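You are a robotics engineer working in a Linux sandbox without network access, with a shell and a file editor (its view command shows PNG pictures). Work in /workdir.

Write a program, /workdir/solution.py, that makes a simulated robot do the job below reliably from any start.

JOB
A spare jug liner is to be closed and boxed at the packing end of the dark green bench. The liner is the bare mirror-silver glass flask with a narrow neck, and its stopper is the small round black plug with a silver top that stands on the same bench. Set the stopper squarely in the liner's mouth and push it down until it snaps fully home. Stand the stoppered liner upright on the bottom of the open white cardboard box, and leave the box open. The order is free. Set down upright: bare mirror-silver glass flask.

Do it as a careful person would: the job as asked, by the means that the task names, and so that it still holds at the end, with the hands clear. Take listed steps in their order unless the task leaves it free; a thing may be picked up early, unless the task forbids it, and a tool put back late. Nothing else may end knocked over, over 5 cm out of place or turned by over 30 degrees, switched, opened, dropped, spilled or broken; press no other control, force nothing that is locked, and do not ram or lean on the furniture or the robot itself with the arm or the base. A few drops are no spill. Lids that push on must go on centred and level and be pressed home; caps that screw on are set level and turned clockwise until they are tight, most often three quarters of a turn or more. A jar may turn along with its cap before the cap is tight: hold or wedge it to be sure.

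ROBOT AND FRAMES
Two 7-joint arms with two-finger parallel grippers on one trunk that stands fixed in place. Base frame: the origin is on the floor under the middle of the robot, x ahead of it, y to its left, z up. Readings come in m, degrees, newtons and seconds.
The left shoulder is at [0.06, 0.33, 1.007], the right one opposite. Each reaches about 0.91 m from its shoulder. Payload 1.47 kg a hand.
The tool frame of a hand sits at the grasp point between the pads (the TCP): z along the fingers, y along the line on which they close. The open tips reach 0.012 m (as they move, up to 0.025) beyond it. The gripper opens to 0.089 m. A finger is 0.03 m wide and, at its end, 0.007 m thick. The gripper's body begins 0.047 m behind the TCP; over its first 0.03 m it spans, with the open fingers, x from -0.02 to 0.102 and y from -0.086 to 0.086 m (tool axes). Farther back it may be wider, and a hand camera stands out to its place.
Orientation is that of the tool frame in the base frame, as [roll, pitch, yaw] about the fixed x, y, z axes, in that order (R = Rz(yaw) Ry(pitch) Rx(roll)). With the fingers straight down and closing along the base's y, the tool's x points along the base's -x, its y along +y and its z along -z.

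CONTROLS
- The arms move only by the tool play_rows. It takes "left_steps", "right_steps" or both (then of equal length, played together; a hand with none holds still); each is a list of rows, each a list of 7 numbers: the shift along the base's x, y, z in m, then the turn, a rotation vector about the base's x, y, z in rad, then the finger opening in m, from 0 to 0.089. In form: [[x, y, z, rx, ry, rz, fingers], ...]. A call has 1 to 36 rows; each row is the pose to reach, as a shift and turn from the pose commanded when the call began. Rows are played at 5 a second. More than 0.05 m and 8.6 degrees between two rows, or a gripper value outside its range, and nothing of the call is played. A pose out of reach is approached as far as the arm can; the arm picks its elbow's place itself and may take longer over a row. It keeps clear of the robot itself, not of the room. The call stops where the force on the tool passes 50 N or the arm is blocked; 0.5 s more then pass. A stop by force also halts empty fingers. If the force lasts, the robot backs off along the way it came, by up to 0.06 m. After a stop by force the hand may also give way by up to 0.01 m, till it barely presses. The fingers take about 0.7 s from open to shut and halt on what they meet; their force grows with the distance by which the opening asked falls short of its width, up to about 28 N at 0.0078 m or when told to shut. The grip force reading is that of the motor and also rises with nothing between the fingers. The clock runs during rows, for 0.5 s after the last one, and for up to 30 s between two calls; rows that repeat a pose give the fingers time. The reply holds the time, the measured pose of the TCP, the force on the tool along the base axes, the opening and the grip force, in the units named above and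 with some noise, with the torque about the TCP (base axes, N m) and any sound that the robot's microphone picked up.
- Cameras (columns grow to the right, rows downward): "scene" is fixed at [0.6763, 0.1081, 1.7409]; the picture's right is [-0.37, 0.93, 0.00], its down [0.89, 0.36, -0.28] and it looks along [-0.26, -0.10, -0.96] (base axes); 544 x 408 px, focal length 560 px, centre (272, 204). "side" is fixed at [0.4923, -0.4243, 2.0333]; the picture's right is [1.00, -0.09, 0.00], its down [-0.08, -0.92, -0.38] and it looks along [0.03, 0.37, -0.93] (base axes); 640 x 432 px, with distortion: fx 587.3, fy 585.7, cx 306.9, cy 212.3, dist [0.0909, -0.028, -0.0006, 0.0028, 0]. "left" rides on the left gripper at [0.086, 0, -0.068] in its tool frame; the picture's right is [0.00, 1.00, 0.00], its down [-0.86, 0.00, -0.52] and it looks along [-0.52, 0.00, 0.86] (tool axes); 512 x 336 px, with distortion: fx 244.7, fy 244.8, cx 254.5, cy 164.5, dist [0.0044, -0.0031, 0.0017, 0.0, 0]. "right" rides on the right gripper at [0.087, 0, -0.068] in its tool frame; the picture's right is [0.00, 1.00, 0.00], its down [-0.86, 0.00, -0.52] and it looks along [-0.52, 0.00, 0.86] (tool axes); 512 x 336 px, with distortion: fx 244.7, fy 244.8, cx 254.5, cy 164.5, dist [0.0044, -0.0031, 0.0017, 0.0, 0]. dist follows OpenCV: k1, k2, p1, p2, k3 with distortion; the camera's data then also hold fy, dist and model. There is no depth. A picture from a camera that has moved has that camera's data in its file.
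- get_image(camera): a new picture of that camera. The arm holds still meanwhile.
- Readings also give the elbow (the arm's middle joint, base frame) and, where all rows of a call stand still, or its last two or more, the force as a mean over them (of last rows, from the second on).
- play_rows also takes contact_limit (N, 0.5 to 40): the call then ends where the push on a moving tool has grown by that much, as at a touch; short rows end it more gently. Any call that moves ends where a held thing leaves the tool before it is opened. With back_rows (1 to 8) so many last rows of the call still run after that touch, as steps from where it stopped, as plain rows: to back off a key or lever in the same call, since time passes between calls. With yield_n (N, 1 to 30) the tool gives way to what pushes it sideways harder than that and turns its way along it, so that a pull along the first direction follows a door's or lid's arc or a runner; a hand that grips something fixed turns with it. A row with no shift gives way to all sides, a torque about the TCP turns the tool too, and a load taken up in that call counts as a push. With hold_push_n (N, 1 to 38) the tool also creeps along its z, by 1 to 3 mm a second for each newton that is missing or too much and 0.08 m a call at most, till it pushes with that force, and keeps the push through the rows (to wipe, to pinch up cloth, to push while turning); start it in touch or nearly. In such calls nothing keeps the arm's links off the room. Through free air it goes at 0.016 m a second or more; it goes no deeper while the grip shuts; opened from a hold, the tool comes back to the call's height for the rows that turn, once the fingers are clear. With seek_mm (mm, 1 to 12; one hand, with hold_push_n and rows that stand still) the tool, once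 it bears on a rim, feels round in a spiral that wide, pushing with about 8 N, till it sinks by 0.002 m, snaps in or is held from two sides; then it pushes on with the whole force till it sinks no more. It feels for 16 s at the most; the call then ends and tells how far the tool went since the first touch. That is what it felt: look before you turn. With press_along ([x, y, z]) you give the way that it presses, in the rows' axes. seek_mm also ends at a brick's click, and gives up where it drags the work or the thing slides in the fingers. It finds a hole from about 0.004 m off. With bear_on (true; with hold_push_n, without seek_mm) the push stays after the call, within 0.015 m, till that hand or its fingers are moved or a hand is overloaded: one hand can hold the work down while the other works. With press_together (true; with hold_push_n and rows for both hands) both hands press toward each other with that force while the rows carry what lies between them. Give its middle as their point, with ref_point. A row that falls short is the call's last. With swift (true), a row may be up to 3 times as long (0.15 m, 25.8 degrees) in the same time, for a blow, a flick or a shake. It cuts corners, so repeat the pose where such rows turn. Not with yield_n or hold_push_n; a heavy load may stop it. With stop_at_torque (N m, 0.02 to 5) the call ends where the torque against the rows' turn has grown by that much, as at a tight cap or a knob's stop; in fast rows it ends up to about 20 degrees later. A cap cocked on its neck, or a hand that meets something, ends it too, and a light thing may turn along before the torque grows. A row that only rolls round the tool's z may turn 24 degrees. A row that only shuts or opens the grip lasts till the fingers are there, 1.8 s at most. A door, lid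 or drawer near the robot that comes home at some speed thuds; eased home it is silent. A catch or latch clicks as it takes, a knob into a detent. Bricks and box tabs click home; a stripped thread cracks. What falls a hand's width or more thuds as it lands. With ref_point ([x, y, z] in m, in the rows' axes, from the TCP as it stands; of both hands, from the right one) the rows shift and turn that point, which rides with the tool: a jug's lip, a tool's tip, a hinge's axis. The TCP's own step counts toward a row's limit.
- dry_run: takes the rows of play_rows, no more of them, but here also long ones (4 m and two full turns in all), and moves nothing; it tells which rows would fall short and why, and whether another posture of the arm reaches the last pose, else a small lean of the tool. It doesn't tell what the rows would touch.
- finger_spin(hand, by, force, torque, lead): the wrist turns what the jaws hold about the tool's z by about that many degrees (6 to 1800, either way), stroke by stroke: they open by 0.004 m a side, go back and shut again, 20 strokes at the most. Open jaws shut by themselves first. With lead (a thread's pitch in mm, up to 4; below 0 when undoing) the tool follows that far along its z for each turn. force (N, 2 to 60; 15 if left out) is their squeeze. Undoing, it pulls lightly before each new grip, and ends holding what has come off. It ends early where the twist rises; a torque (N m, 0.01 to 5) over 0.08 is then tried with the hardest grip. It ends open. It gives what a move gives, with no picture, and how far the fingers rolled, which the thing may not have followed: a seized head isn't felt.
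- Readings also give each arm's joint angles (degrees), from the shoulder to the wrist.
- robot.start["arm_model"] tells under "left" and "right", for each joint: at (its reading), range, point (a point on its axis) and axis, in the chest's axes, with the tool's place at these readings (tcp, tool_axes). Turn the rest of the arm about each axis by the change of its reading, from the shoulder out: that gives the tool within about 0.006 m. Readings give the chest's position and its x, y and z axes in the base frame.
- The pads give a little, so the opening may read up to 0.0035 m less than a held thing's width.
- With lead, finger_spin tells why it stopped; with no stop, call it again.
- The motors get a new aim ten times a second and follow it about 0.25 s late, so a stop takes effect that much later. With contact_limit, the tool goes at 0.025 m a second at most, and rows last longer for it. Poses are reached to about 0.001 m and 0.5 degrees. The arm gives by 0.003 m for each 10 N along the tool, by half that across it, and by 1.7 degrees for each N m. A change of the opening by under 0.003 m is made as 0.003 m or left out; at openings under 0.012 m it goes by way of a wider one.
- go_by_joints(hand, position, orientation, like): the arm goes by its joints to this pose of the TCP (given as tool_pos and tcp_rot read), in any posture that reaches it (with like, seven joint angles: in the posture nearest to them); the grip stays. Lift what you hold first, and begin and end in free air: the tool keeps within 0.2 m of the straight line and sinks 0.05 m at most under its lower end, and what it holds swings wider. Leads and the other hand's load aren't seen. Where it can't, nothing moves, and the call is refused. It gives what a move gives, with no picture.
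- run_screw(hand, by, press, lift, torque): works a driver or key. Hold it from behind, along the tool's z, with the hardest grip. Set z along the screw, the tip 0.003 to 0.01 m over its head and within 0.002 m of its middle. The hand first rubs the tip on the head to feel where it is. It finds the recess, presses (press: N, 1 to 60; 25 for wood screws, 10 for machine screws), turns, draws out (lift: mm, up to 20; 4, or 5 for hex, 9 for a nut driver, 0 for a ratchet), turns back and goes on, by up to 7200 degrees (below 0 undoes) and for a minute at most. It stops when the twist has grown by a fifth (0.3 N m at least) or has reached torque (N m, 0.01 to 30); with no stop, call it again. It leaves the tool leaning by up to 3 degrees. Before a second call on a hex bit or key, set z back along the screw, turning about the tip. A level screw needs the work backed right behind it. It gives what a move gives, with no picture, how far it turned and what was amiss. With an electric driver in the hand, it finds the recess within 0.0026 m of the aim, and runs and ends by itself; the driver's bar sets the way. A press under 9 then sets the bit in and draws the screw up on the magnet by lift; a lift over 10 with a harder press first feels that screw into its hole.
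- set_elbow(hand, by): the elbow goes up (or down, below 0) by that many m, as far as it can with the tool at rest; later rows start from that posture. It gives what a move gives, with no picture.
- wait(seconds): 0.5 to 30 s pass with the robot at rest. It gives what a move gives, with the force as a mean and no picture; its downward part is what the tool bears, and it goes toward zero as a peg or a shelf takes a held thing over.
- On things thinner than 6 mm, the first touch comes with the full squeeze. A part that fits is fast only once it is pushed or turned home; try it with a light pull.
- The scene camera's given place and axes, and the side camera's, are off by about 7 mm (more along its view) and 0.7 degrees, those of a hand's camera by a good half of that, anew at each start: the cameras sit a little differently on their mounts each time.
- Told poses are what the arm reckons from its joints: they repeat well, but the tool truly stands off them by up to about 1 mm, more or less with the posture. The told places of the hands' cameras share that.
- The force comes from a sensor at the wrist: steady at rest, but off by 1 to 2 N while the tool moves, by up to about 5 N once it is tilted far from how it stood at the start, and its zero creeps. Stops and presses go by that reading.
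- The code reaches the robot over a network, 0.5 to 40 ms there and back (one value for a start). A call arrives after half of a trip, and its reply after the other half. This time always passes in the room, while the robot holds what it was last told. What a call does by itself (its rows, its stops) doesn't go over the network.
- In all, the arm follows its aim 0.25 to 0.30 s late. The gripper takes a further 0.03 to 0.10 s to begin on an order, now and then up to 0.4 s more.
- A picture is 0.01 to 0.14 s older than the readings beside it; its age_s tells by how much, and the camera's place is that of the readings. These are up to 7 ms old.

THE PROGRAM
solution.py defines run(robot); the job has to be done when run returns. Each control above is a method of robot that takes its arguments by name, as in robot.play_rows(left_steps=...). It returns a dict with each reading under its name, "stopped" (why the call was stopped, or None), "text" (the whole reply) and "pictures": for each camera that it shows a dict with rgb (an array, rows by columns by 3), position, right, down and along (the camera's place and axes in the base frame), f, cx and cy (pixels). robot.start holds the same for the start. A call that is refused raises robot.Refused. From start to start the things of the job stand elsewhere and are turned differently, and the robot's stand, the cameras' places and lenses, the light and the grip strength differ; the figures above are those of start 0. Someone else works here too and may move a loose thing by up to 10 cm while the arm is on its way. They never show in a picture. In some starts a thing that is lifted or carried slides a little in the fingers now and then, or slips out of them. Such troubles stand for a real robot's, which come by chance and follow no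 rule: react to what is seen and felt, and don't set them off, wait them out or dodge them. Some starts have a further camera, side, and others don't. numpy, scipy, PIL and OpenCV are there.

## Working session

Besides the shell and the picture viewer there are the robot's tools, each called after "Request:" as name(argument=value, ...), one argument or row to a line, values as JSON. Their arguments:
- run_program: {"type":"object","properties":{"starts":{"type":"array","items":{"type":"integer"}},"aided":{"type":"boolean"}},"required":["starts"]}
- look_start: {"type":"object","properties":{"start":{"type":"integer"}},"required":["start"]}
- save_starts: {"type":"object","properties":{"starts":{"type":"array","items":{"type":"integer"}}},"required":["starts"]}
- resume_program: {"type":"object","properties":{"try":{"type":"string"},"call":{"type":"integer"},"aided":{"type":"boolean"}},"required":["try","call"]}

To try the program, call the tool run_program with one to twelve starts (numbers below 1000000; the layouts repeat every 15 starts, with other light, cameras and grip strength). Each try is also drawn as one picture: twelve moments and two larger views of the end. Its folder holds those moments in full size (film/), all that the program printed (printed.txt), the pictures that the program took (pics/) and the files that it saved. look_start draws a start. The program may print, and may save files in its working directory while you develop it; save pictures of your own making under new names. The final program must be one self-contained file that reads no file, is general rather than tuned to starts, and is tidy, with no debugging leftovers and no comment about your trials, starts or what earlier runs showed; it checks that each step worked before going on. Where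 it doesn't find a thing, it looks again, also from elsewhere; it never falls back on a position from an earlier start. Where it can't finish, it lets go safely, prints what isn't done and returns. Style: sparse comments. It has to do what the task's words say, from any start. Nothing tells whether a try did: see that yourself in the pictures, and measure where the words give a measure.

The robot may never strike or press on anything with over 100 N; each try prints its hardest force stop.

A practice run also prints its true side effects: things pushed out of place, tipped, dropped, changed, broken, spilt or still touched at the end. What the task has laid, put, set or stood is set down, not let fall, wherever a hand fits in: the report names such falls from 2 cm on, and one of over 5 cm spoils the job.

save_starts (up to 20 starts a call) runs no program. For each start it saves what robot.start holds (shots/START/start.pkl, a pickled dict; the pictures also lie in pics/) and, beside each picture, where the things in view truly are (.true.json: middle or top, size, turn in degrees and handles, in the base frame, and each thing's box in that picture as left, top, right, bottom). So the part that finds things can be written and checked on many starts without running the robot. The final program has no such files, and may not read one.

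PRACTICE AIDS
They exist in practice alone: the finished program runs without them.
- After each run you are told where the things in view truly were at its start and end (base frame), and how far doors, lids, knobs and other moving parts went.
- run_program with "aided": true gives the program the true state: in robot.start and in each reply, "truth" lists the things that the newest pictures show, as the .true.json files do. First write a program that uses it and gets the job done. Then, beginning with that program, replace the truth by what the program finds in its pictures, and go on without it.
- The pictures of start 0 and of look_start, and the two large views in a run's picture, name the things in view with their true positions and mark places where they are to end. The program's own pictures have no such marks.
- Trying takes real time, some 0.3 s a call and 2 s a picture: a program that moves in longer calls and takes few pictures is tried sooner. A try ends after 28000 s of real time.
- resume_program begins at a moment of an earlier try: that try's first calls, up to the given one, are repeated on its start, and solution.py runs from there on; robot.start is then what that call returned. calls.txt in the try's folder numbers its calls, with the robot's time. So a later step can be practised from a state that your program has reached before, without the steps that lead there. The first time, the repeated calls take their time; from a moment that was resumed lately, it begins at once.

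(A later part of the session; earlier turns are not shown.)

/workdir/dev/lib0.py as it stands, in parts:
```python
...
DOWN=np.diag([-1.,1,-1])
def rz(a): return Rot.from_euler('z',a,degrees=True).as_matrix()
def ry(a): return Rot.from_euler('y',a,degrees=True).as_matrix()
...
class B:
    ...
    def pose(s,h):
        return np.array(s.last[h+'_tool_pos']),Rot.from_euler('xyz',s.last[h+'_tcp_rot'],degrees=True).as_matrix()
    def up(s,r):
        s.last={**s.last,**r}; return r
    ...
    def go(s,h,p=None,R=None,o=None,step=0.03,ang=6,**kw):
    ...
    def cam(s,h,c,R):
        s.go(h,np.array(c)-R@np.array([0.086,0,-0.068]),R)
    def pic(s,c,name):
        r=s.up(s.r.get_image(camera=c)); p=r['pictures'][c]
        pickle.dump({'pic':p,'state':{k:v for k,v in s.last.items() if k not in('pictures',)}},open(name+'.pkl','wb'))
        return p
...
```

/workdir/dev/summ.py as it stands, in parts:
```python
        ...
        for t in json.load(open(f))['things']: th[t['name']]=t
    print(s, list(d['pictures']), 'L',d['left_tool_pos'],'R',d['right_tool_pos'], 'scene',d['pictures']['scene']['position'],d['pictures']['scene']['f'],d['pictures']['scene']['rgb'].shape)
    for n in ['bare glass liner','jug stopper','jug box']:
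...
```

View /workdir/dev/m1.png

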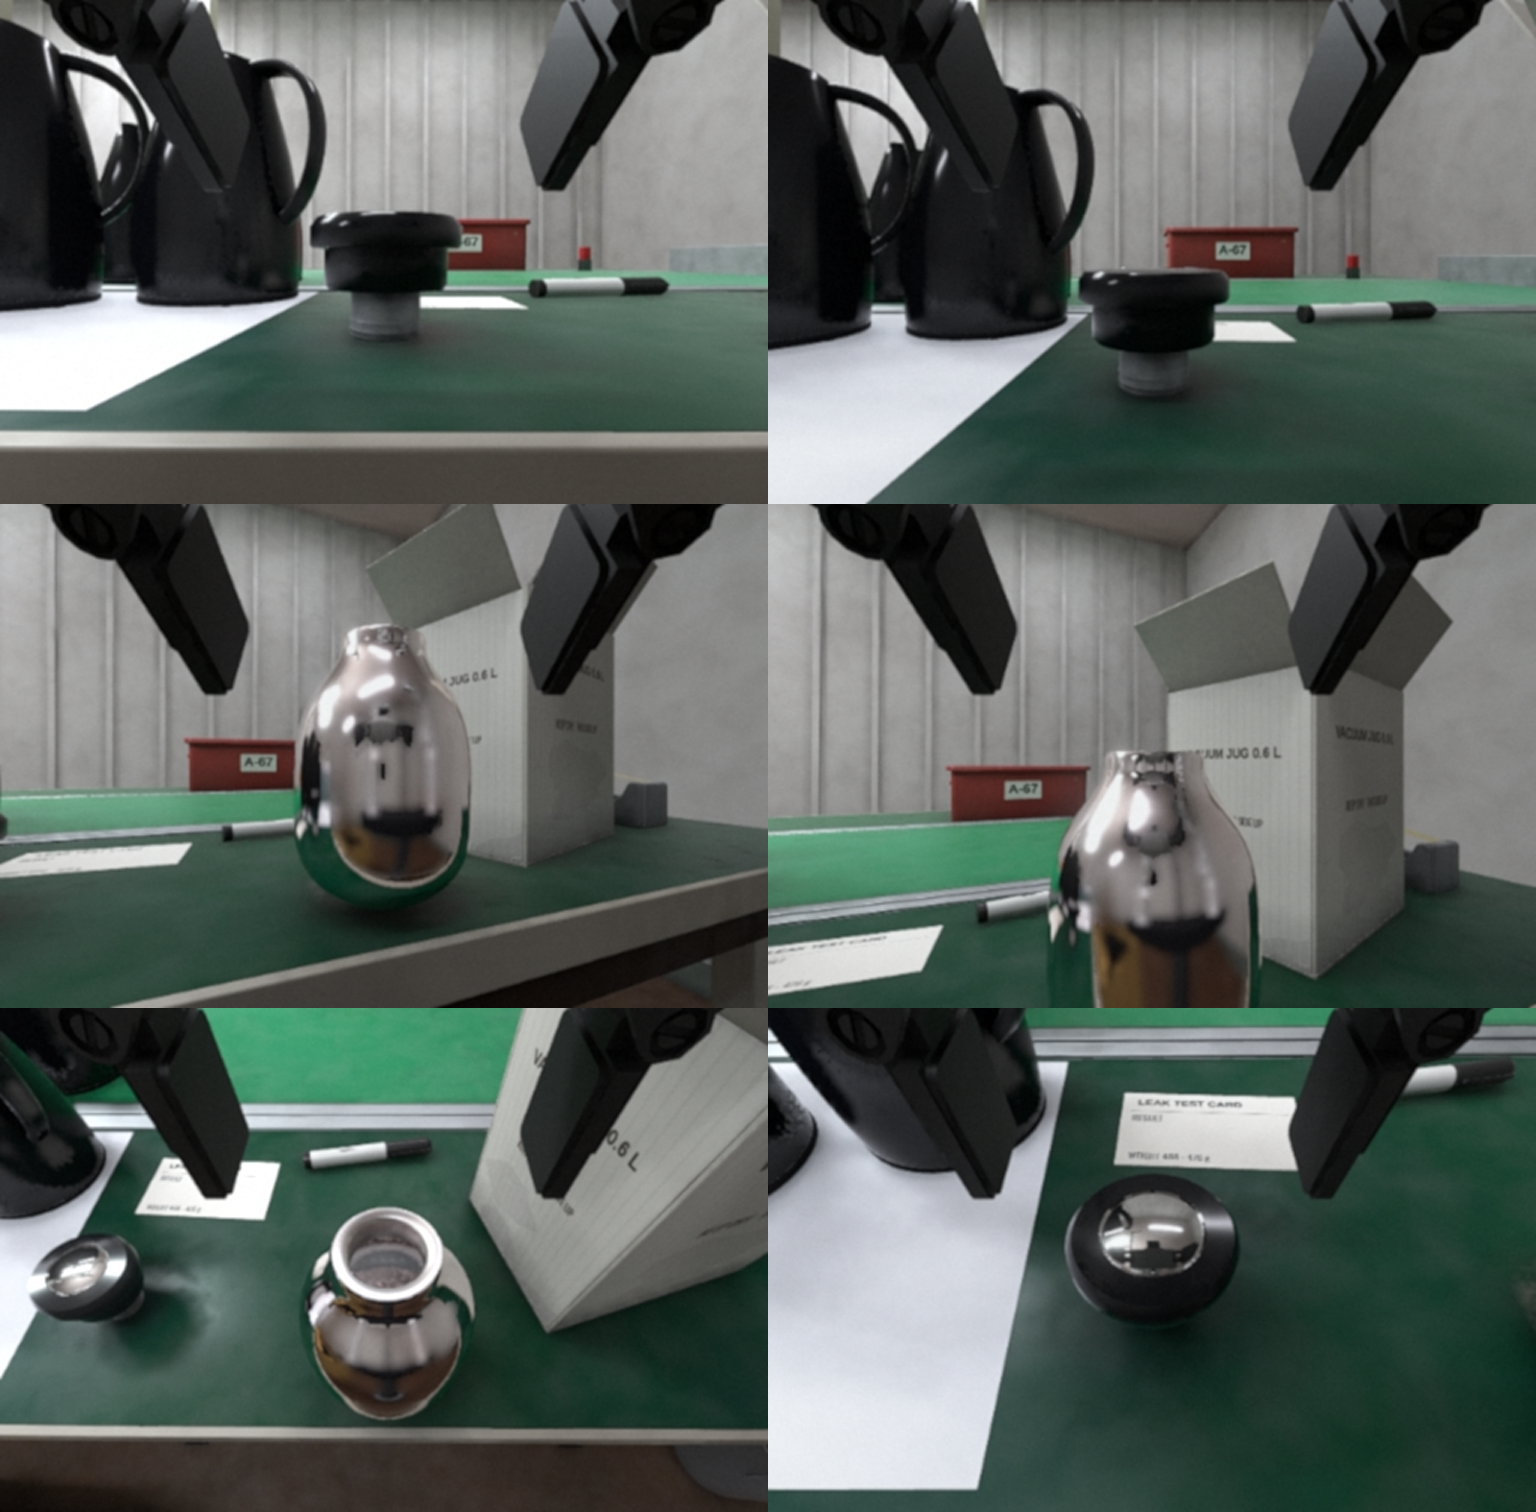

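```bash
cd /workdir; cat > dev/geo.py <<'E'
import numpy as np,cv2,pickle
def proj(p,X):
    X=np.asarray(X,float)-p['position']
    z=X@p['along']; x=X@p['right']/z; y=X@p['down']/z
    if 'dist' in p:
        k1,k2,p1,p2,k3=p['dist']; r2=x*x+y*y; g=1+k1*r2+k2*r2*r2+k3*r2**3
        x,y=x*g+2*p1*x*y+p2*(r2+2*x*x), y*g+p1*(r2+2*y*y)+2*p2*x*y
    return np.stack([p['cx']+p['f']*x,p['cy']+p.get('fy',p['f'])*y],-1)
def plane(p,o,u,v,us,vs):
    U,V=np.meshgrid(us,vs); X=np.array(o)+U[...,None]*np.array(u)+V[...,None]*np.array(v)
    m=proj(p,X).astype(np.float32)
    return cv2.remap(np.ascontiguousarray(p['rgb'][:,:,::-1]),m[...,0],m[...,1],cv2.INTER_CUBIC)
def grid(im,us,vs,step=0.01,gam=0.6):
    im=(255*(im/255.)**gam).astype(np.uint8); o=im.copy()
    for a,ax in((us,0),(vs,1)):
        for g in np.arange(np.ceil(min(a)/step),np.floor(max(a)/step)+1):
            i=int(np.argmin(abs(a-g*step)))
            if ax==0: cv2.line(o,(i,0),(i,o.shape[0]),(0,255,255),1); cv2.putText(im,'%d'%round(g*step*1000),(i+1,12),0,.4,(0,255,255))
            else: cv2.line(o,(0,i),(o.shape[1],i),(0,255,255),1); cv2.putText(im,'%d'%round(g*step*1000),(1,i-2),0,.4,(0,255,255))
    return cv2.addWeighted(im,.75,o,.25,0)
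E
python3 - <<'E'
import sys; sys.path.insert(0,'dev')
from geo import *
L=lambda n:pickle.load(open(f'runs/002_start9/{n}.pkl','rb'))['pic']
us=np.linspace(-.05,.05,600);vs=np.linspace(.08,-.02,600)
a=grid(plane(L('stop_side'),[.6,.24,.75],[0,-1,0],[0,0,1],us,vs),us,vs)
us=np.linspace(-.06,.06,400);vs=np.linspace(.165,-.015,600)
u=[-np.sin(np.radians(23)),-np.cos(np.radians(23)),0]
b=grid(plane(L('liner_side'),[.553,.019,.75],u,[0,0,1],us,vs),us,vs)
us=np.linspace(-.04,.04,600);vs=np.linspace(-.04,.04,600)
c=grid(plane(L('liner_top'),[.553,.019,.901],[0,-1,0],[-1,0,0],us,vs),us,vs,gam=1)
cv2.imwrite('dev/m1.png',np.hstack([a,b,c]))
E
```

```text
(no output)
```

View /workdir/dev/m1.png

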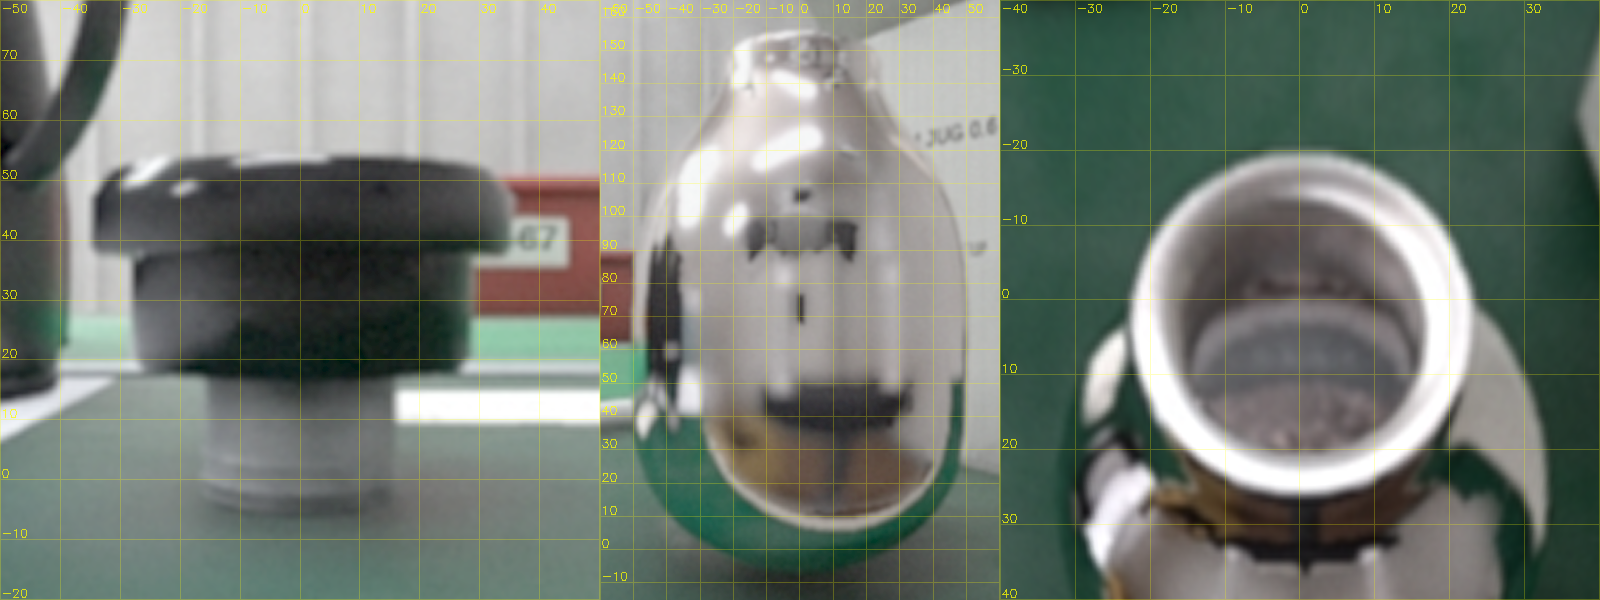

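```bash
cd /workdir; cat dev/lib0.py - > solution.py <<'E'
def run(robot):
    b=B(robot)
    # right camera looks along +y at the left hand
    H=rz(90)@ry(-58.85)@DOWN
    b.go('left',[0.38,0.2,1.12],DOWN)
    b.go('right',[0.37,-0.22,1.15],rz(30)@ry(-20)@DOWN)
    b.cam('right',[0.36,-0.2,1.17],rz(60)@ry(-45)@DOWN)
    b.cam('right',[0.36,-0.13,1.17],H)
    b.pic('right','g_side')
    b.go('left',[0.38,0.2,1.12],rz(90)@DOWN)
    b.pic('right','g_front89')
    b.go('left',o=0.07);b.go('left',o=0.07)
    b.pic('right','g_front70')
    b.go('left',o=0.0);b.go('left',o=0.0)
    b.pic('right','g_front0')
    b.go('left',o=0.089);b.go('left',o=0.089)
    b.go('right',[0.35,-0.25,1.15],DOWN)
    R=rz(20)@DOWN
    b.go('left',[0.6,0.24,1.0],R)
    b.go('left',[0.6,0.24,0.85],R); b.pic('left','s0')
    b.go('left',[0.6,0.24,0.797],R,step=0.015); b.pic('left','s1')
    r=b.go('left',o=0.0); print(r['text']); b.pic('left','s2')
    b.go('left',[0.6,0.24,0.98],R)
    r=b.up(robot.wait(seconds=1)); print(r['text'])
    b.go('left',[0.553,0.019,0.98],R); b.pic('left','i0')
    b.go('left',[0.553,0.019,0.955],R); b.go('left',[0.553,0.019,0.955],R); b.pic('left','i1')
    r=b.go('left',[0.553,0.019,0.92],R,step=0.003,contact_limit=3); print(r['text']); b.pic('left','i2')
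    for f in (5,10,20,30):
        r=b.up(robot.play_rows(left_steps=[[0,0,0,0,0,0,0.]]*8,hold_push_n=f)); print(f,r['text'])
    b.pic('left','i3')
    b.go('left',o=0.089);b.go('left',o=0.089)
    b.pic('left','i4')
    b.go('left',[0.553,0.019,1.0],R)
    H=ry(-58.85)@DOWN
    b.cam('left',[0.39,0.088,0.905],rz(-23)@H); b.pic('left','i5')
    print([t for t in b.last['truth'] if 'stopper' in t['name'] or 'bare' in t['name']])
E
```

```text
(no output)
```

Request:
run_program(
  starts=[9],
  aided=true,
)

```text
start 9: the program ran to its end; ended at 54 s after 43 calls; force stops 0; side effects: none; picture: runs/003_start9/film.png
truly, at the start (base frame, m): bare glass liner middle [0.553, 0.019, 0.825], turned -6.0 degrees; gift box top [0.675, -0.176, 0.753], turned -72.0 degrees; jug box front flap middle [0.585, -0.205, 0.998], turned to 35.0 degrees (shut -90.0, open 35.0); jug box left flap middle [0.639, -0.065, 0.993], turned to 40.0 degrees (shut -90.0, open 40.0); jug box right flap middle [0.711, -0.287, 0.993], turned to 40.0 degrees (shut -90.0, open 40.0); jug box back flap middle [0.759, -0.149, 1.002], turned to 25.0 degrees (shut -90.0, open 35.0); jug stopper middle [0.6, 0.24, 0.777], turned -90.0 degrees; jug box middle [0.675, -0.176, 0.859], turned -72.0 degrees
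truly, at the end (base frame, m): bare glass liner middle [0.553, 0.019, 0.825], turned -5.0 degrees; gift box top [0.675, -0.176, 0.753], turned -72.0 degrees; jug stopper middle [0.553, 0.019, 0.916], turned -89.0 degrees; jug box left flap middle [0.639, -0.066, 0.993], turned to 38.7 degrees (shut -90.0, open 40.0); jug box front flap middle [0.585, -0.206, 0.998], turned to 35.0 degrees (shut -90.0, open 35.0); jug box middle [0.675, -0.176, 0.859], turned -72.0 degrees; marker pen middle [0.77, 0.04, 0.759], turned -80.0 degrees; jug box back flap middle [0.759, -0.149, 1.002], turned to 25.0 degrees (shut -90.0, open 35.0); leak test card middle [0.73, 0.2, 0.75], turned -93.0 degrees; jug box right flap middle [0.711, -0.287, 0.993], turned to 40.0 degrees (shut -90.0, open 40.0); vacuum jug middle [0.743, 0.366, 0.852], turned 70.0 degrees; vacuum jug's liner middle [0.748, 0.381, 0.844], turned -127.0 degrees
truly, parts that move: jug box front flap turns from -90 (shut) to 35 (open) degrees: 35 at the start, 35 to 35 on the way, 35 at the end; jug box left flap turns from -90 (shut) to 40 (open) degrees: 40 at the start, 38.7 to 40 on the way, 38.7 at the end; jug box right flap turns from -90 (shut) to 40 (open) degrees: 40 at the start, 40 to 40 on the way, 40 at the end; jug box back flap turns from -90 (shut) to 35 (open) degrees: 25 at the start, 25 to 25 on the way, 25 at the end
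[-1.8, 1.1, 19.2]
left_mean force: [-1.61, 0.99, 17.42]
left_wrist_torque: [0.19, 0.2, 0.01]
left_opening: 0.0697
left_grip_force: 28.1
left_joint angles: [49.8, 24.9, -21.6, 91.2, 9.7, 65.4, -134.1]
left_elbow: [0.1832, 0.214, 1.252]
right_tool_pos: [0.3493, -0.2502, 1.15]
right_tcp_rot: [179.9, 0.0, 179.9]
right_force: [0.1, 0.0, -0.2]
right_mean force: [0.01, 0.0, -0.1]
right_wrist_torque: [0.0, 0.01, 0.0]
right_opening: 0.0888
right_grip_force: 0.0
right_joint angles: [114.3, -66.7, -37.6, 110.1, -42.0, 123.1, -108.8]
right_elbow: [0.1931, -0.5472, 1.161]
left joints allow a turn about the tool's z of: [40.0, -340.0]
chest position: [-0.0002, 0.0, 1.007]
chest axes: [[1.0, 0.0, 0.0004], [0.0, 1.0, 0.0], [-0.0004, 0.0, 1.0]]
heard: snap
30 t: 47.2
left_tool_pos: [0.5578, 0.017, 0.9304]
left_tcp_rot: [-179.0, 1.1, -160.1]
left_force: [-0.9, 1.0, 26.7]
left_mean force: [-0.95, 1.05, 25.63]
left_wrist_torque: [0.21, 0.09, 0.0]
left_opening: 0.0697
left_grip_force: 27.5
left_joint angles: [49.8, 24.8, -21.4, 92.4, 9.6, 63.2, -134.0]
left_elbow: [0.1819, 0.2149, 1.2531]
right_tool_pos: [0.3492, -0.2502, 1.1501]
right_tcp_rot: [179.9, 0.0, 179.9]
right_force: [0.0, 0.1, -0.1]
right_mean force: [0.03, 0.0, -0.13]
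right_wrist_torque: [-0.02, -0.01, 0.0]
right_opening: 0.0888
right_grip_force: 0.0
right_joint angles: [114.3, -66.7, -37.6, 110.1, -42.0, 123.1, -108.8]
right_elbow: [0.1931, -0.5472, 1.161]
left joints allow a turn about the tool's z of: [50.0, -340.0]
chest position: [-0.0003, 0.0, 1.007]
chest axes: [[1.0, 0.0, 0.0005], [0.0, 1.0, 0.0], [-0.0005, 0.0, 1.0]]
go left [0.5578 0.017  0.9304] err [-0.0003  0.0002 -0.0007] 1.13 stop None F [-0.3, -0.2, 0.2] o 0.0888 0.1 q [49.2, 25.5, -20.9, 91.1, 9.6, 64.9, -134.0]
go left [0.5575 0.0172 0.9297] err [0.0002 0.     0.0001] 0.0 stop None F [-0.3, -0.1, 0.0] o 0.0888 0.0 q [49.2, 25.5, -20.9, 91.1, 9.6, 64.9, -134.0]
go left [0.553 0.019 1.   ] err [-0.0052  0.0026 -0.0218] 0.22 stop None F [-0.1, -0.2, -0.3] o 0.0888 0.0 q [49.1, 21.8, -20.6, 88.1, 7.8, 71.7, -132.8]
go left [0.4845 0.0479 0.9434] err [ 0.0002 -0.0003 -0.0001] 0.43 stop None F [0.8, -0.1, 0.5] o 0.0888 0.2 q [52.6, -5.7, -20.0, 138.7, -141.8, 15.1, -33.4]
[{'name': 'bare glass liner', 'centre': [0.553, 0.019, 0.825], 'size': [0.1, 0.1, 0.151], 'yaw': -5.0, 'tilt': 0, 'foot_top_z': [0.75, 0.901]}, {'name': 'jug stopper', 'centre': [0.553, 0.019, 0.916], 'size': [0.07, 0.07, 0.055], 'yaw': -89.0, 'tilt': 0, 'foot_top_z': [0.888, 0.943]}]
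```

```bash
cd /workdir; grep -v -E "^(right_|chest|left_elbow|left_joint|left joints)" runs/003_start9/printed.txt | cut -c1-250 | head -100; cat > dev/show.py <<'E'
import pickle,cv2,numpy as np,sys
d=sys.argv[1]; sc=float(sys.argv[2]); n=int(sys.argv[3]); ims=[]
for x in sys.argv[4:]:
    p=pickle.load(open(f'{d}/{x}.pkl','rb')); p=p.get('pic',p)
    im=cv2.resize(p['rgb'][::-1,::-1,::-1],None,fx=sc,fy=sc,interpolation=cv2.INTER_CUBIC); cv2.putText(im,x,(5,im.shape[0]-8),0,.6,(0,255,255),2); ims.append(im)
while len(ims)%n: ims.append(ims[0]*0)
cv2.imwrite('dev/m1.png',np.vstack([np.hstack(ims[i:i+n]) for i in range(0,len(ims),n)]))
E
python3 dev/show.py runs/003_start9 1 3 g_side g_front89 g_front70 s0 s1 s2 i0 i1 i2 i3 i4 i5
```

```text
go left [0.38 0.2  1.12] err [-0.0005  0.0003 -0.0003] 0.0 stop None F [-0.1, -0.1, 0.0] o 0.0888 0.1 q [60.5, -29.1, -27.5, 115.3, -12.9, 90.9, -144.2]
go right [ 0.37 -0.22  1.15] err [ 0.0001  0.0005 -0.0011] 0.1 stop None F [-1.3, -0.5, 0.6] o 0.0888 0.1 q [59.4, -49.9, -23.6, 128.6, -21.9, 78.7, -168.8]
go right [ 0.4144 -0.1057  1.1827] err [-0.0005  0.0002  0.001 ] 0.26 stop None F [-2.1, -1.6, 0.6] o 0.0888 0.1 q [100.9, -68.2, -43.0, 129.5, -47.3, 62.2, -172.1]
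go right [ 0.36   -0.0273  1.2084] err [ 0.0005 -0.0014  0.0005] 0.27 stop None F [-0.4, -1.5, 0.0] o 0.0888 0.1 q [145.9, -103.7, -34.6, 125.7, -70.1, 83.2, -175.4]
go left [0.38 0.2  1.12] err [0.0004 0.0003 0.0004] 0.14 stop None F [0.0, -0.3, 0.2] o 0.0888 0.2 q [40.0, -25.4, -13.3, 115.4, -5.7, 89.5, -61.9]
go left [0.3804 0.2003 1.1204] err [0.0001 0.0001 0.    ] 0.0 stop None F [0.1, -0.4, 0.0] o 0.07 0.0 q [40.0, -25.4, -13.3, 115.4, -5.7, 89.5, -61.9]
go left [0.3805 0.2004 1.1204] err [0. 0. 0.] 0.0 stop None F [0.0, -0.3, 0.1] o 0.07 0.0 q [40.0, -25.4, -13.3, 115.4, -5.7, 89.5, -61.9]
go left [0.3805 0.2004 1.1204] err [0. 0. 0.] 0.0 stop None F [0.0, -0.5, 0.2] o 0.0 22.8 q [40.0, -25.4, -13.3, 115.4, -5.7, 89.5, -61.9]
go left [0.3805 0.2004 1.1204] err [0. 0. 0.] 0.0 stop None F [0.1, -0.4, 0.2] o 0.0 22.4 q [40.0, -25.4, -13.3, 115.4, -5.7, 89.5, -61.9]
go left [0.3805 0.2004 1.1204] err [0. 0. 0.] 0.0 stop None F [-0.1, -0.2, 0.1] o 0.0888 0.1 q [40.0, -25.4, -13.3, 115.4, -5.7, 89.5, -61.9]
go left [0.3805 0.2004 1.1204] err [0. 0. 0.] 0.0 stop None F [0.1, -0.3, 0.1] o 0.0888 0.0 q [40.0, -25.4, -13.3, 115.4, -5.7, 89.5, -61.9]
go right [ 0.35 -0.25  1.15] err [-0.0001 -0.0006  0.0001] 0.3 stop None F [0.0, -0.2, 0.1] o 0.0888 0.1 q [114.3, -66.8, -37.6, 110.1, -42.0, 123.1, -108.7]
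go left [0.6  0.24 1.  ] err [-0.0002  0.0006 -0.0001] 0.52 stop None F [0.0, 0.0, 0.3] o 0.0888 0.0 q [37.6, 16.3, -33.0, 93.7, 9.6, 72.8, -157.5]
go left [0.6  0.24 0.85] err [ 0.0003 -0.0004  0.0002] 0.32 stop None F [0.0, -0.2, 0.2] o 0.0888 0.1 q [34.3, 24.9, -27.7, 107.3, 14.4, 51.3, -160.0]
go left [0.6   0.24  0.797] err [ 0.      0.0007 -0.0001] 0.22 stop None F [0.1, -0.1, 0.3] o 0.0888 0.2 q [33.7, 30.5, -26.6, 109.0, 18.7, 44.9, -163.3]
go left [0.6    0.2407 0.7969] err [-0.0005 -0.0002  0.0001] 0.0 stop None F [0.3, -0.4, 0.3] o 0.0697 27.7 q [33.7, 30.4, -26.5, 109.2, 18.7, 44.7, -163.2]
t: 28.3
left_tool_pos: [0.5995, 0.2405, 0.797]
left_tcp_rot: [179.9, 0.0, -160.2]
left_force: [0.3, -0.4, 0.3]
left_mean force: [0.11, -0.33, 0.45]
left_wrist_torque: [0.03, 0.02, 0.01]
left_opening: 0.0697
left_grip_force: 27.7
go left [0.6  0.24 0.98] err [ 0.0004 -0.0003 -0.0001] 0.25 stop None F [0.3, -0.3, -0.7] o 0.0697 27.2 q [36.2, 16.7, -30.8, 96.2, 8.9, 69.7, -156.8]
t: 31.8
left_tool_pos: [0.6005, 0.2395, 0.98]
left_tcp_rot: [179.9, 0.0, -160.2]
left_force: [0.2, -0.2, -0.5]
left_mean force: [0.22, -0.21, -0.53]
left_wrist_torque: [0.04, 0.03, 0.0]
left_opening: 0.0697
left_grip_force: 28.3
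go left [0.553 0.019 0.98 ] err [ 0.0003  0.0004 -0.0005] 0.5 stop None F [0.5, 0.4, -1.0] o 0.0697 27.5 q [50.8, 23.1, -23.2, 86.4, 9.1, 72.2, -133.1]
go left [0.553 0.019 0.955] err [ 0.0004 -0.0006  0.0011] 0.37 stop None F [0.0, -0.1, -0.4] o 0.0697 27.3 q [50.2, 24.0, -22.4, 89.0, 9.9, 69.0, -134.2]
go left [0.553 0.019 0.955] err [-0.0008 -0.0001 -0.0001] 0.22 stop None F [0.0, -0.4, -0.3] o 0.0697 28.0 q [50.5, 23.9, -22.5, 89.4, 9.4, 68.8, -133.8]
go left [0.553 0.019 0.92 ] err [ 0.0002 -0.001   0.0166] 0.22 stop stopped in row 8 (left hand): the force on the tool changed by as much as was asked; the commanded pose now lies on the row's line, as far along as the tool got F [0.2, 0.4, 0.7] o 0
t: 38.6
left_tool_pos: [0.5532, 0.018, 0.9366]
left_tcp_rot: [179.8, 0.0, -160.1]
left_force: [0.2, 0.4, 0.7]
left_wrist_torque: [-0.06, 0.02, 0.01]
left_opening: 0.0697
left_grip_force: 27.4
stopped in row 8 (left hand): the force on the tool changed by as much as was asked; the commanded pose now lies on the row's line, as far along as the tool got
5 t: 40.7
left_tool_pos: [0.5536, 0.018, 0.9364]
left_tcp_rot: [-180.0, 0.0, -160.1]
left_force: [-0.3, 0.3, 4.6]
left_mean force: [-0.16, 0.25, 3.95]
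left_wrist_torque: [-0.04, 0.07, 0.01]
left_opening: 0.0697
left_grip_force: 28.3
10 t: 42.9
left_tool_pos: [0.5537, 0.0182, 0.9364]
left_tcp_rot: [-179.9, 0.1, -160.1]
left_force: [-0.7, 1.0, 9.8]
left_mean force: [-0.63, 0.77, 8.98]
left_wrist_torque: [-0.01, 0.12, 0.01]
left_opening: 0.0697
left_grip_force: 27.5
20 t: 45.0
left_tool_pos: [0.5558, 0.018, 0.9352]
left_tcp_rot: [-179.7, 0.4, -160.1]
left_force: [-1.8, 1.1, 19.2]
left_mean force: [-1.61, 0.99, 17.42]
left_wrist_torque: [0.19, 0.2, 0.01]
left_opening: 0.0697
left_grip_force: 28.1
heard: snap
30 t: 47.2
left_tool_pos: [0.5578, 0.017, 0.9304]
left_tcp_rot: [-179.0, 1.1, -160.1]
left_force: [-0.9, 1.0, 26.7]
left_mean force: [-0.95, 1.05, 25.63]
left_wrist_torque: [0.21, 0.09, 0.0]
left_opening: 0.0697
left_grip_force: 27.5
go left [0.5578 0.017  0.9304] err [-0.0003  0.0002 -0.0007] 1.13 stop None F [-0.3, -0.2, 0.2] o 0.0888 0.1 q [49.2, 25.5, -20.9, 91.1, 9.6, 64.9, -134.0]
go left [0.5575 0.0172 0.9297] err [0.0002 0.     0.0001] 0.0 stop None F [-0.3, -0.1, 0.0] o 0.0888 0.0 q [49.2, 25.5, -20.9, 91.1, 9.6, 64.9, -134.0]
go left [0.553 0.019 1.   ] err [-0.0052  0.0026 -0.0218] 0.22 stop None F [-0.1, -0.2, -0.3] o 0.0888 0.0 q [49.1, 21.8, -20.6, 88.1, 7.8, 71.7, -132.8]
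go left [0.4845 0.0479 0.9434] err [ 0.0002 -0.0003 -0.0001] 0.43 stop None F [0.8, -0.1, 0.5] o 0.0888 0.2 q [52.6, -5.7, -20.0, 138.7, -141.8, 15.1, -33.4]
[{'name': 'bare glass liner', 'centre': [0.553, 0.019, 0.825], 'size': [0.1, 0.1, 0.151], 'yaw': -5.0, 'tilt': 0, 'foot_top_z': [0.75, 0.901]}, {'name': 'jug stopper', 'centre': [0.553, 0.019, 0.916], 'size': [0.07, 0.07, 0.055], 'yaw': -89.0, 'tilt'
```

View /workdir/dev/m1.png

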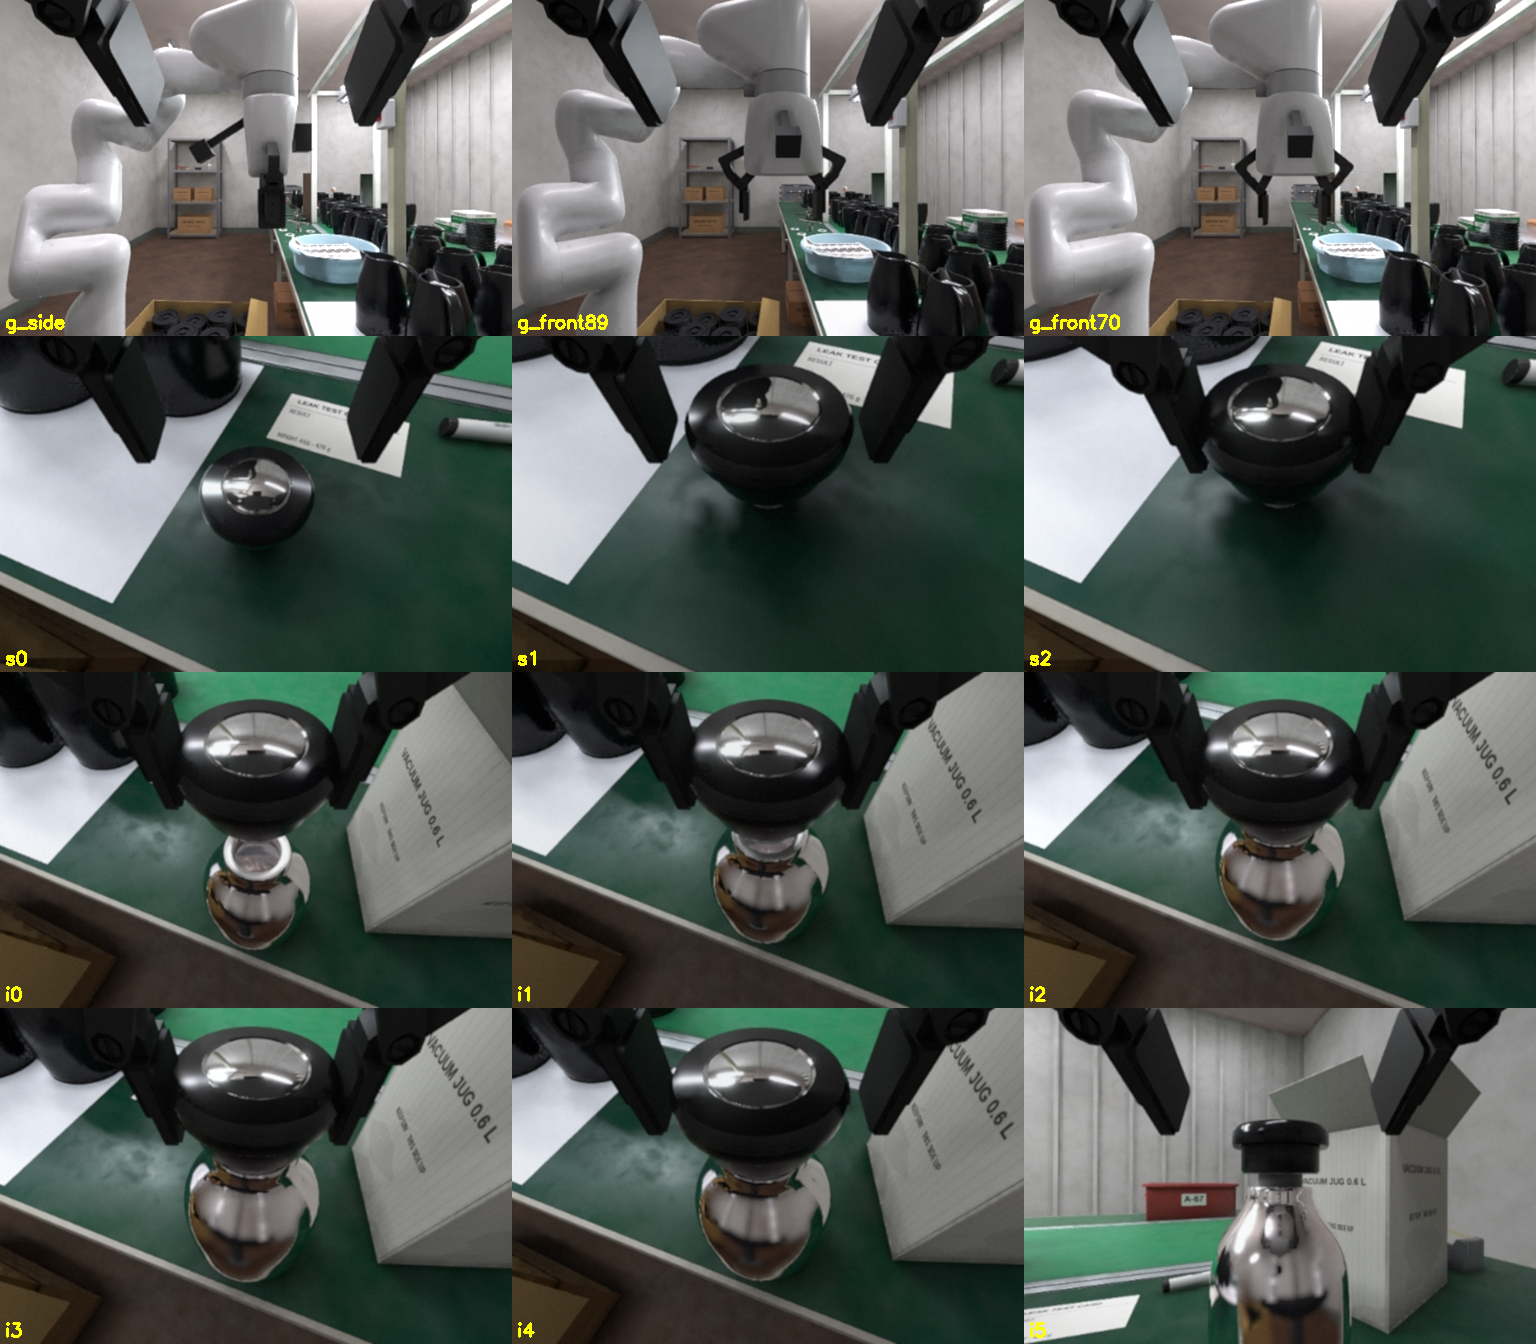

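```bash
cd /workdir; tail -14 runs/003_start9/calls.txt | cut -c1-400; python3 - <<'E'
import sys; sys.path.insert(0,'dev')
from geo import *
L=lambda n:pickle.load(open(f'runs/003_start9/{n}.pkl','rb'))['pic']
us=np.linspace(-.13,.13,520);vs=np.linspace(.33,-.04,740)
ims=[grid(plane(L(n),[.38,.2,1.12],[1,0,0],[0,0,1],us,vs),us,vs,0.02) for n in ['g_side','g_front89','g_front70']]
cv2.imwrite('dev/m1.png',np.hstack(ims))
E
```

```text
30 36.4 s get_image
31 38.6 s play_rows
32 38.6 s get_image
33 40.7 s play_rows
34 42.9 s play_rows
35 45.0 s play_rows
36 47.2 s play_rows
37 47.2 s get_image
38 49.3 s play_rows
39 50.1 s play_rows
40 50.1 s get_image
41 51.2 s play_rows
42 54.3 s play_rows
43 54.3 s get_image
```

View /workdir/dev/m1.png

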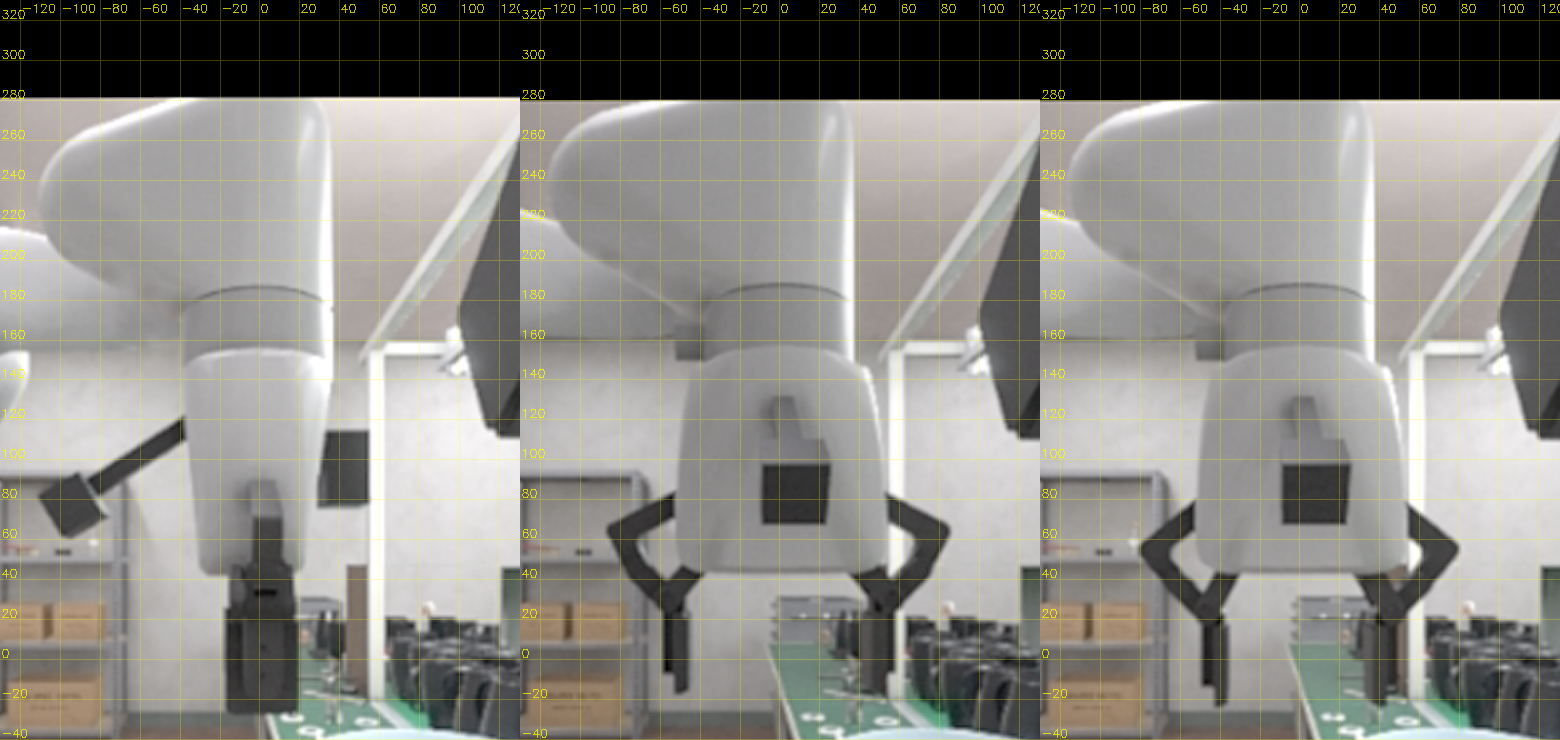

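```bash
cd /workdir; cat dev/lib0.py - > solution.py <<'E'
def tr(b):
    b.up(b.r.get_image(camera='scene'))
    print('   TRUE',[(t['name'][:9],t['centre'],t['tilt'],t['foot_top_z']) for t in b.last['truth'] if 'stopper' in t['name'] or 'bare' in t['name']])
def short(r): print('    ',[l for l in r['text'].split('\n') if not l.startswith(('right_','chest','left_joint','left_elbow','left joints','left_grip','left_tcp','left_opening'))])
def run(robot):
    b=B(robot)
    for z in (0.85,1.0,1.2):
      for x in (0.3,):
        p,R=b.pose('right')
        rv=Rot.from_matrix(rz(-90)@DOWN@R.T).as_rotvec()
        rows=[[*(np.array([0.5+0.01*k,-0.33,z])-p),*rv,0.089] for k in range(30)]
        print(z,robot.dry_run(right_steps=[list(map(float,r)) for r in rows])['text'])
    R=rz(45)@DOWN
    b.go('left',[0.6,0.24,1.0],R)
    b.go('left',[0.6,0.24,0.85],R)
    b.go('left',[0.6,0.24,0.802],R,step=0.015)
    r=b.go('left',o=0.0)
    b.go('left',[0.6,0.24,0.98],R)
    b.go('left',[0.553,0.019,0.98],R)
    b.go('left',[0.553,0.019,0.96],R); b.go('left',[0.553,0.019,0.96],R)
    r=b.go('left',[0.553,0.019,0.92],R,step=0.003,contact_limit=3); short(r)
    for k in range(10):
        r=b.up(robot.play_rows(left_steps=[[0,0,-0.001,0,0,0,0.]]*3)); short(r)
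    b.go('left',o=0.089);b.go('left',o=0.089)
    r=b.go('left',[0.553,0.019,1.0],R); short(r); tr(b)
    b.go('left',[0.553,0.019,1.0],R,o=0);b.go('left',o=0)
    r=b.go('left',[0.553,0.019,0.95],R,step=0.003,contact_limit=3); short(r)
    for k in range(6):
        r=b.up(robot.play_rows(left_steps=[[0,0,-0.002,0,0,0,0.]]*3)); short(r)
    r=b.go('left',[0.553,0.019,1.0],R,step=0.01); short(r)
    b.go('left',o=0.089);b.go('left',o=0.089); b.pic('left','a');tr(b)
    b.go('left',[0.553,0.019,0.94],R,step=0.015)
    b.go('left',o=0.0); b.pic('left','b')
    b.go('left',[0.553,0.019,0.96],R,step=0.005); short(b.up(robot.wait(seconds=1))); tr(b)
    b.go('left',[0.5,0.1,1.1],R); short(b.up(robot.wait(seconds=1))); tr(b)
    b.go('left',[0.5,0.1,1.1],rz(45)@ry(-30)@DOWN); short(b.up(robot.wait(seconds=3))); b.pic('left','c');tr(b)
    b.go('left',[0.5,0.1,1.1],R); short(b.up(robot.wait(seconds=1))); b.pic('left','d');tr(b)
    b.go('left',[0.553,0.019,0.96],R)
    r=b.go('left',[0.553,0.019,0.92],R,step=0.003,contact_limit=3); short(r)
    b.go('left',o=0.089);b.go('left',o=0.089)
    r=b.go('left',[0.553,0.019,1.0],R); short(r); b.pic('left','e');tr(b)
E
```

```text
(no output)
```

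Request:
run_program(
  starts=[9],
  aided=true,
)

```text
start 9: the program ran to its end; ended at 70 s after 64 calls; force stops 0; side effects: none; picture: runs/004_start9/film.png
truly, at the start (base frame, m): bare glass liner middle [0.553, 0.019, 0.825], turned -6.0 degrees; gift box top [0.675, -0.176, 0.753], turned -72.0 degrees; jug box front flap middle [0.585, -0.205, 0.998], turned to 35.0 degrees (shut -90.0, open 35.0); jug box left flap middle [0.639, -0.065, 0.993], turned to 40.0 degrees (shut -90.0, open 40.0); jug box right flap middle [0.711, -0.287, 0.993], turned to 40.0 degrees (shut -90.0, open 40.0); jug box back flap middle [0.759, -0.149, 1.002], turned to 25.0 degrees (shut -90.0, open 35.0); jug stopper middle [0.6, 0.24, 0.777], turned -90.0 degrees; jug box middle [0.675, -0.176, 0.859], turned -72.0 degrees
truly, at the end (base frame, m): bare glass liner middle [0.553, 0.019, 0.825], turned -6.0 degrees; gift box top [0.675, -0.176, 0.753], turned -72.0 degrees; jug stopper middle [0.553, 0.019, 0.917], turned -91.0 degrees; jug box left flap middle [0.639, -0.065, 0.993], turned to 40.0 degrees (shut -90.0, open 40.0); jug box front flap middle [0.585, -0.205, 0.998], turned to 35.0 degrees (shut -90.0, open 35.0); jug box back flap middle [0.759, -0.149, 1.002], turned to 25.0 degrees (shut -90.0, open 35.0); jug box middle [0.675, -0.176, 0.859], turned -72.0 degrees; marker pen middle [0.77, 0.04, 0.759], turned -80.0 degrees; jug box right flap middle [0.711, -0.287, 0.993], turned to 40.0 degrees (shut -90.0, open 40.0); leak test card middle [0.73, 0.2, 0.75], turned -93.0 degrees; vacuum jug middle [0.743, 0.366, 0.852], turned 70.0 degrees; vacuum jug's liner middle [0.748, 0.381, 0.844], turned -127.0 degrees
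truly, parts that move: jug box front flap turns from -90 (shut) to 35 (open) degrees: 35 at the start, 35 to 35 on the way, 35 at the end; jug box left flap turns from -90 (shut) to 40 (open) degrees: 40 at the start, 40 to 40 on the way, 40 at the end; jug box right flap turns from -90 (shut) to 40 (open) degrees: 40 at the start, 40 to 40 on the way, 40 at the end; jug box back flap turns from -90 (shut) to 35 (open) degrees: 25 at the start, 25 to 25 on the way, 25 at the end
st_torque: [0.02, -0.01, 0.01]']
   TRUE [('bare glas', [0.553, 0.019, 0.825], 0, [0.75, 0.901]), ('jug stopp', [0.5, 0.101, 1.076], 0, [1.049, 1.104])]
go left [0.5 0.1 1.1] err [ 0.0006 -0.0003  0.001 ] 0.22 stop None F [0.5, -0.2, -0.2] o 0.0697 27.8 q [64.4, -0.9, -23.2, 101.1, -30.8, 79.3, -88.2]
     ['t: 59.7', 'left_tool_pos: [0.5005, 0.0996, 1.1007]', 'left_force: [0.6, -0.3, 0.0]', 'left_mean force: [0.63, -0.24, -0.06]', 'left_wrist_torque: [0.03, 0.07, 0.05]']
   TRUE [('bare glas', [0.553, 0.019, 0.825], 0, [0.75, 0.901]), ('jug stopp', [0.509, 0.108, 1.081], 30, [1.032, 1.129])]
go left [0.5 0.1 1.1] err [0.0006 0.0008 0.    ] 0.3 stop None F [0.3, 0.1, -0.5] o 0.0697 27.6 q [55.4, 4.7, -29.6, 90.3, 2.3, 85.6, -109.0]
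     ['t: 63.0', 'left_tool_pos: [0.5002, 0.1003, 1.1]', 'left_force: [0.1, 0.0, -0.4]', 'left_mean force: [0.17, -0.09, -0.35]', 'left_wrist_torque: [0.02, 0.0, 0.02]']
   TRUE [('bare glas', [0.553, 0.019, 0.825], 0, [0.75, 0.901]), ('jug stopp', [0.501, 0.101, 1.076], 0, [1.049, 1.104])]
go left [0.553 0.019 0.96 ] err [-0.0006 -0.0001 -0.0007] 0.22 stop None F [0.2, -0.3, -0.5] o 0.0697 27.9 q [57.1, 25.0, -31.0, 88.9, 13.3, 69.7, -110.9]
go left [0.553 0.019 0.92 ] err [ 0.     -0.0003  0.0202] 0.33 stop stopped in row 9 (left hand): the force on the tool changed by as much as was asked; the commanded pose now lies on the row's line, as far along as the tool got F [0.2, -0.3, 0.8] o 0.0697 28.0 q [56.7, 25.7, -30.2, 91.0, 13.6, 66.9, -111.6]
     ['t: 67.3', 'left_tool_pos: [0.553, 0.0187, 0.9402]', 'left_force: [0.2, -0.3, 0.8]', 'left_wrist_torque: [0.02, -0.01, 0.01]', "stopped in row 9 (left hand): the force on the tool changed by as much as was asked; the commanded pose now lies on the row's line, as far along as the tool got"]
go left [0.553  0.0187 0.9402] err [0.0001 0.     0.    ] 0.0 stop None F [0.1, -0.1, 0.2] o 0.0888 0.1 q [56.7, 25.7, -30.2, 91.0, 13.6, 66.9, -111.6]
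go left [0.5531 0.0187 0.9402] err [0. 0. 0.] 0.0 stop None F [0.1, -0.1, 0.2] o 0.0888 0.0 q [56.7, 25.7, -30.2, 91.0, 13.6, 66.9, -111.6]
go left [0.553 0.019 1.   ] err [-0.0003  0.0001 -0.0003] 0.25 stop None F [-0.4, 0.0, -0.1] o 0.0888 0.0 q [55.6, 23.9, -29.9, 83.4, 11.8, 75.9, -109.9]
     ['t: 70.1', 'left_tool_pos: [0.5527, 0.0191, 0.9997]', 'left_force: [-0.4, 0.0, -0.1]', 'left_wrist_torque: [0.01, -0.07, -0.01]']
   TRUE [('bare glas', [0.553, 0.019, 0.825], 0, [0.75, 0.901]), ('jug stopp', [0.553, 0.019, 0.917], 0, [0.889, 0.944])]
```

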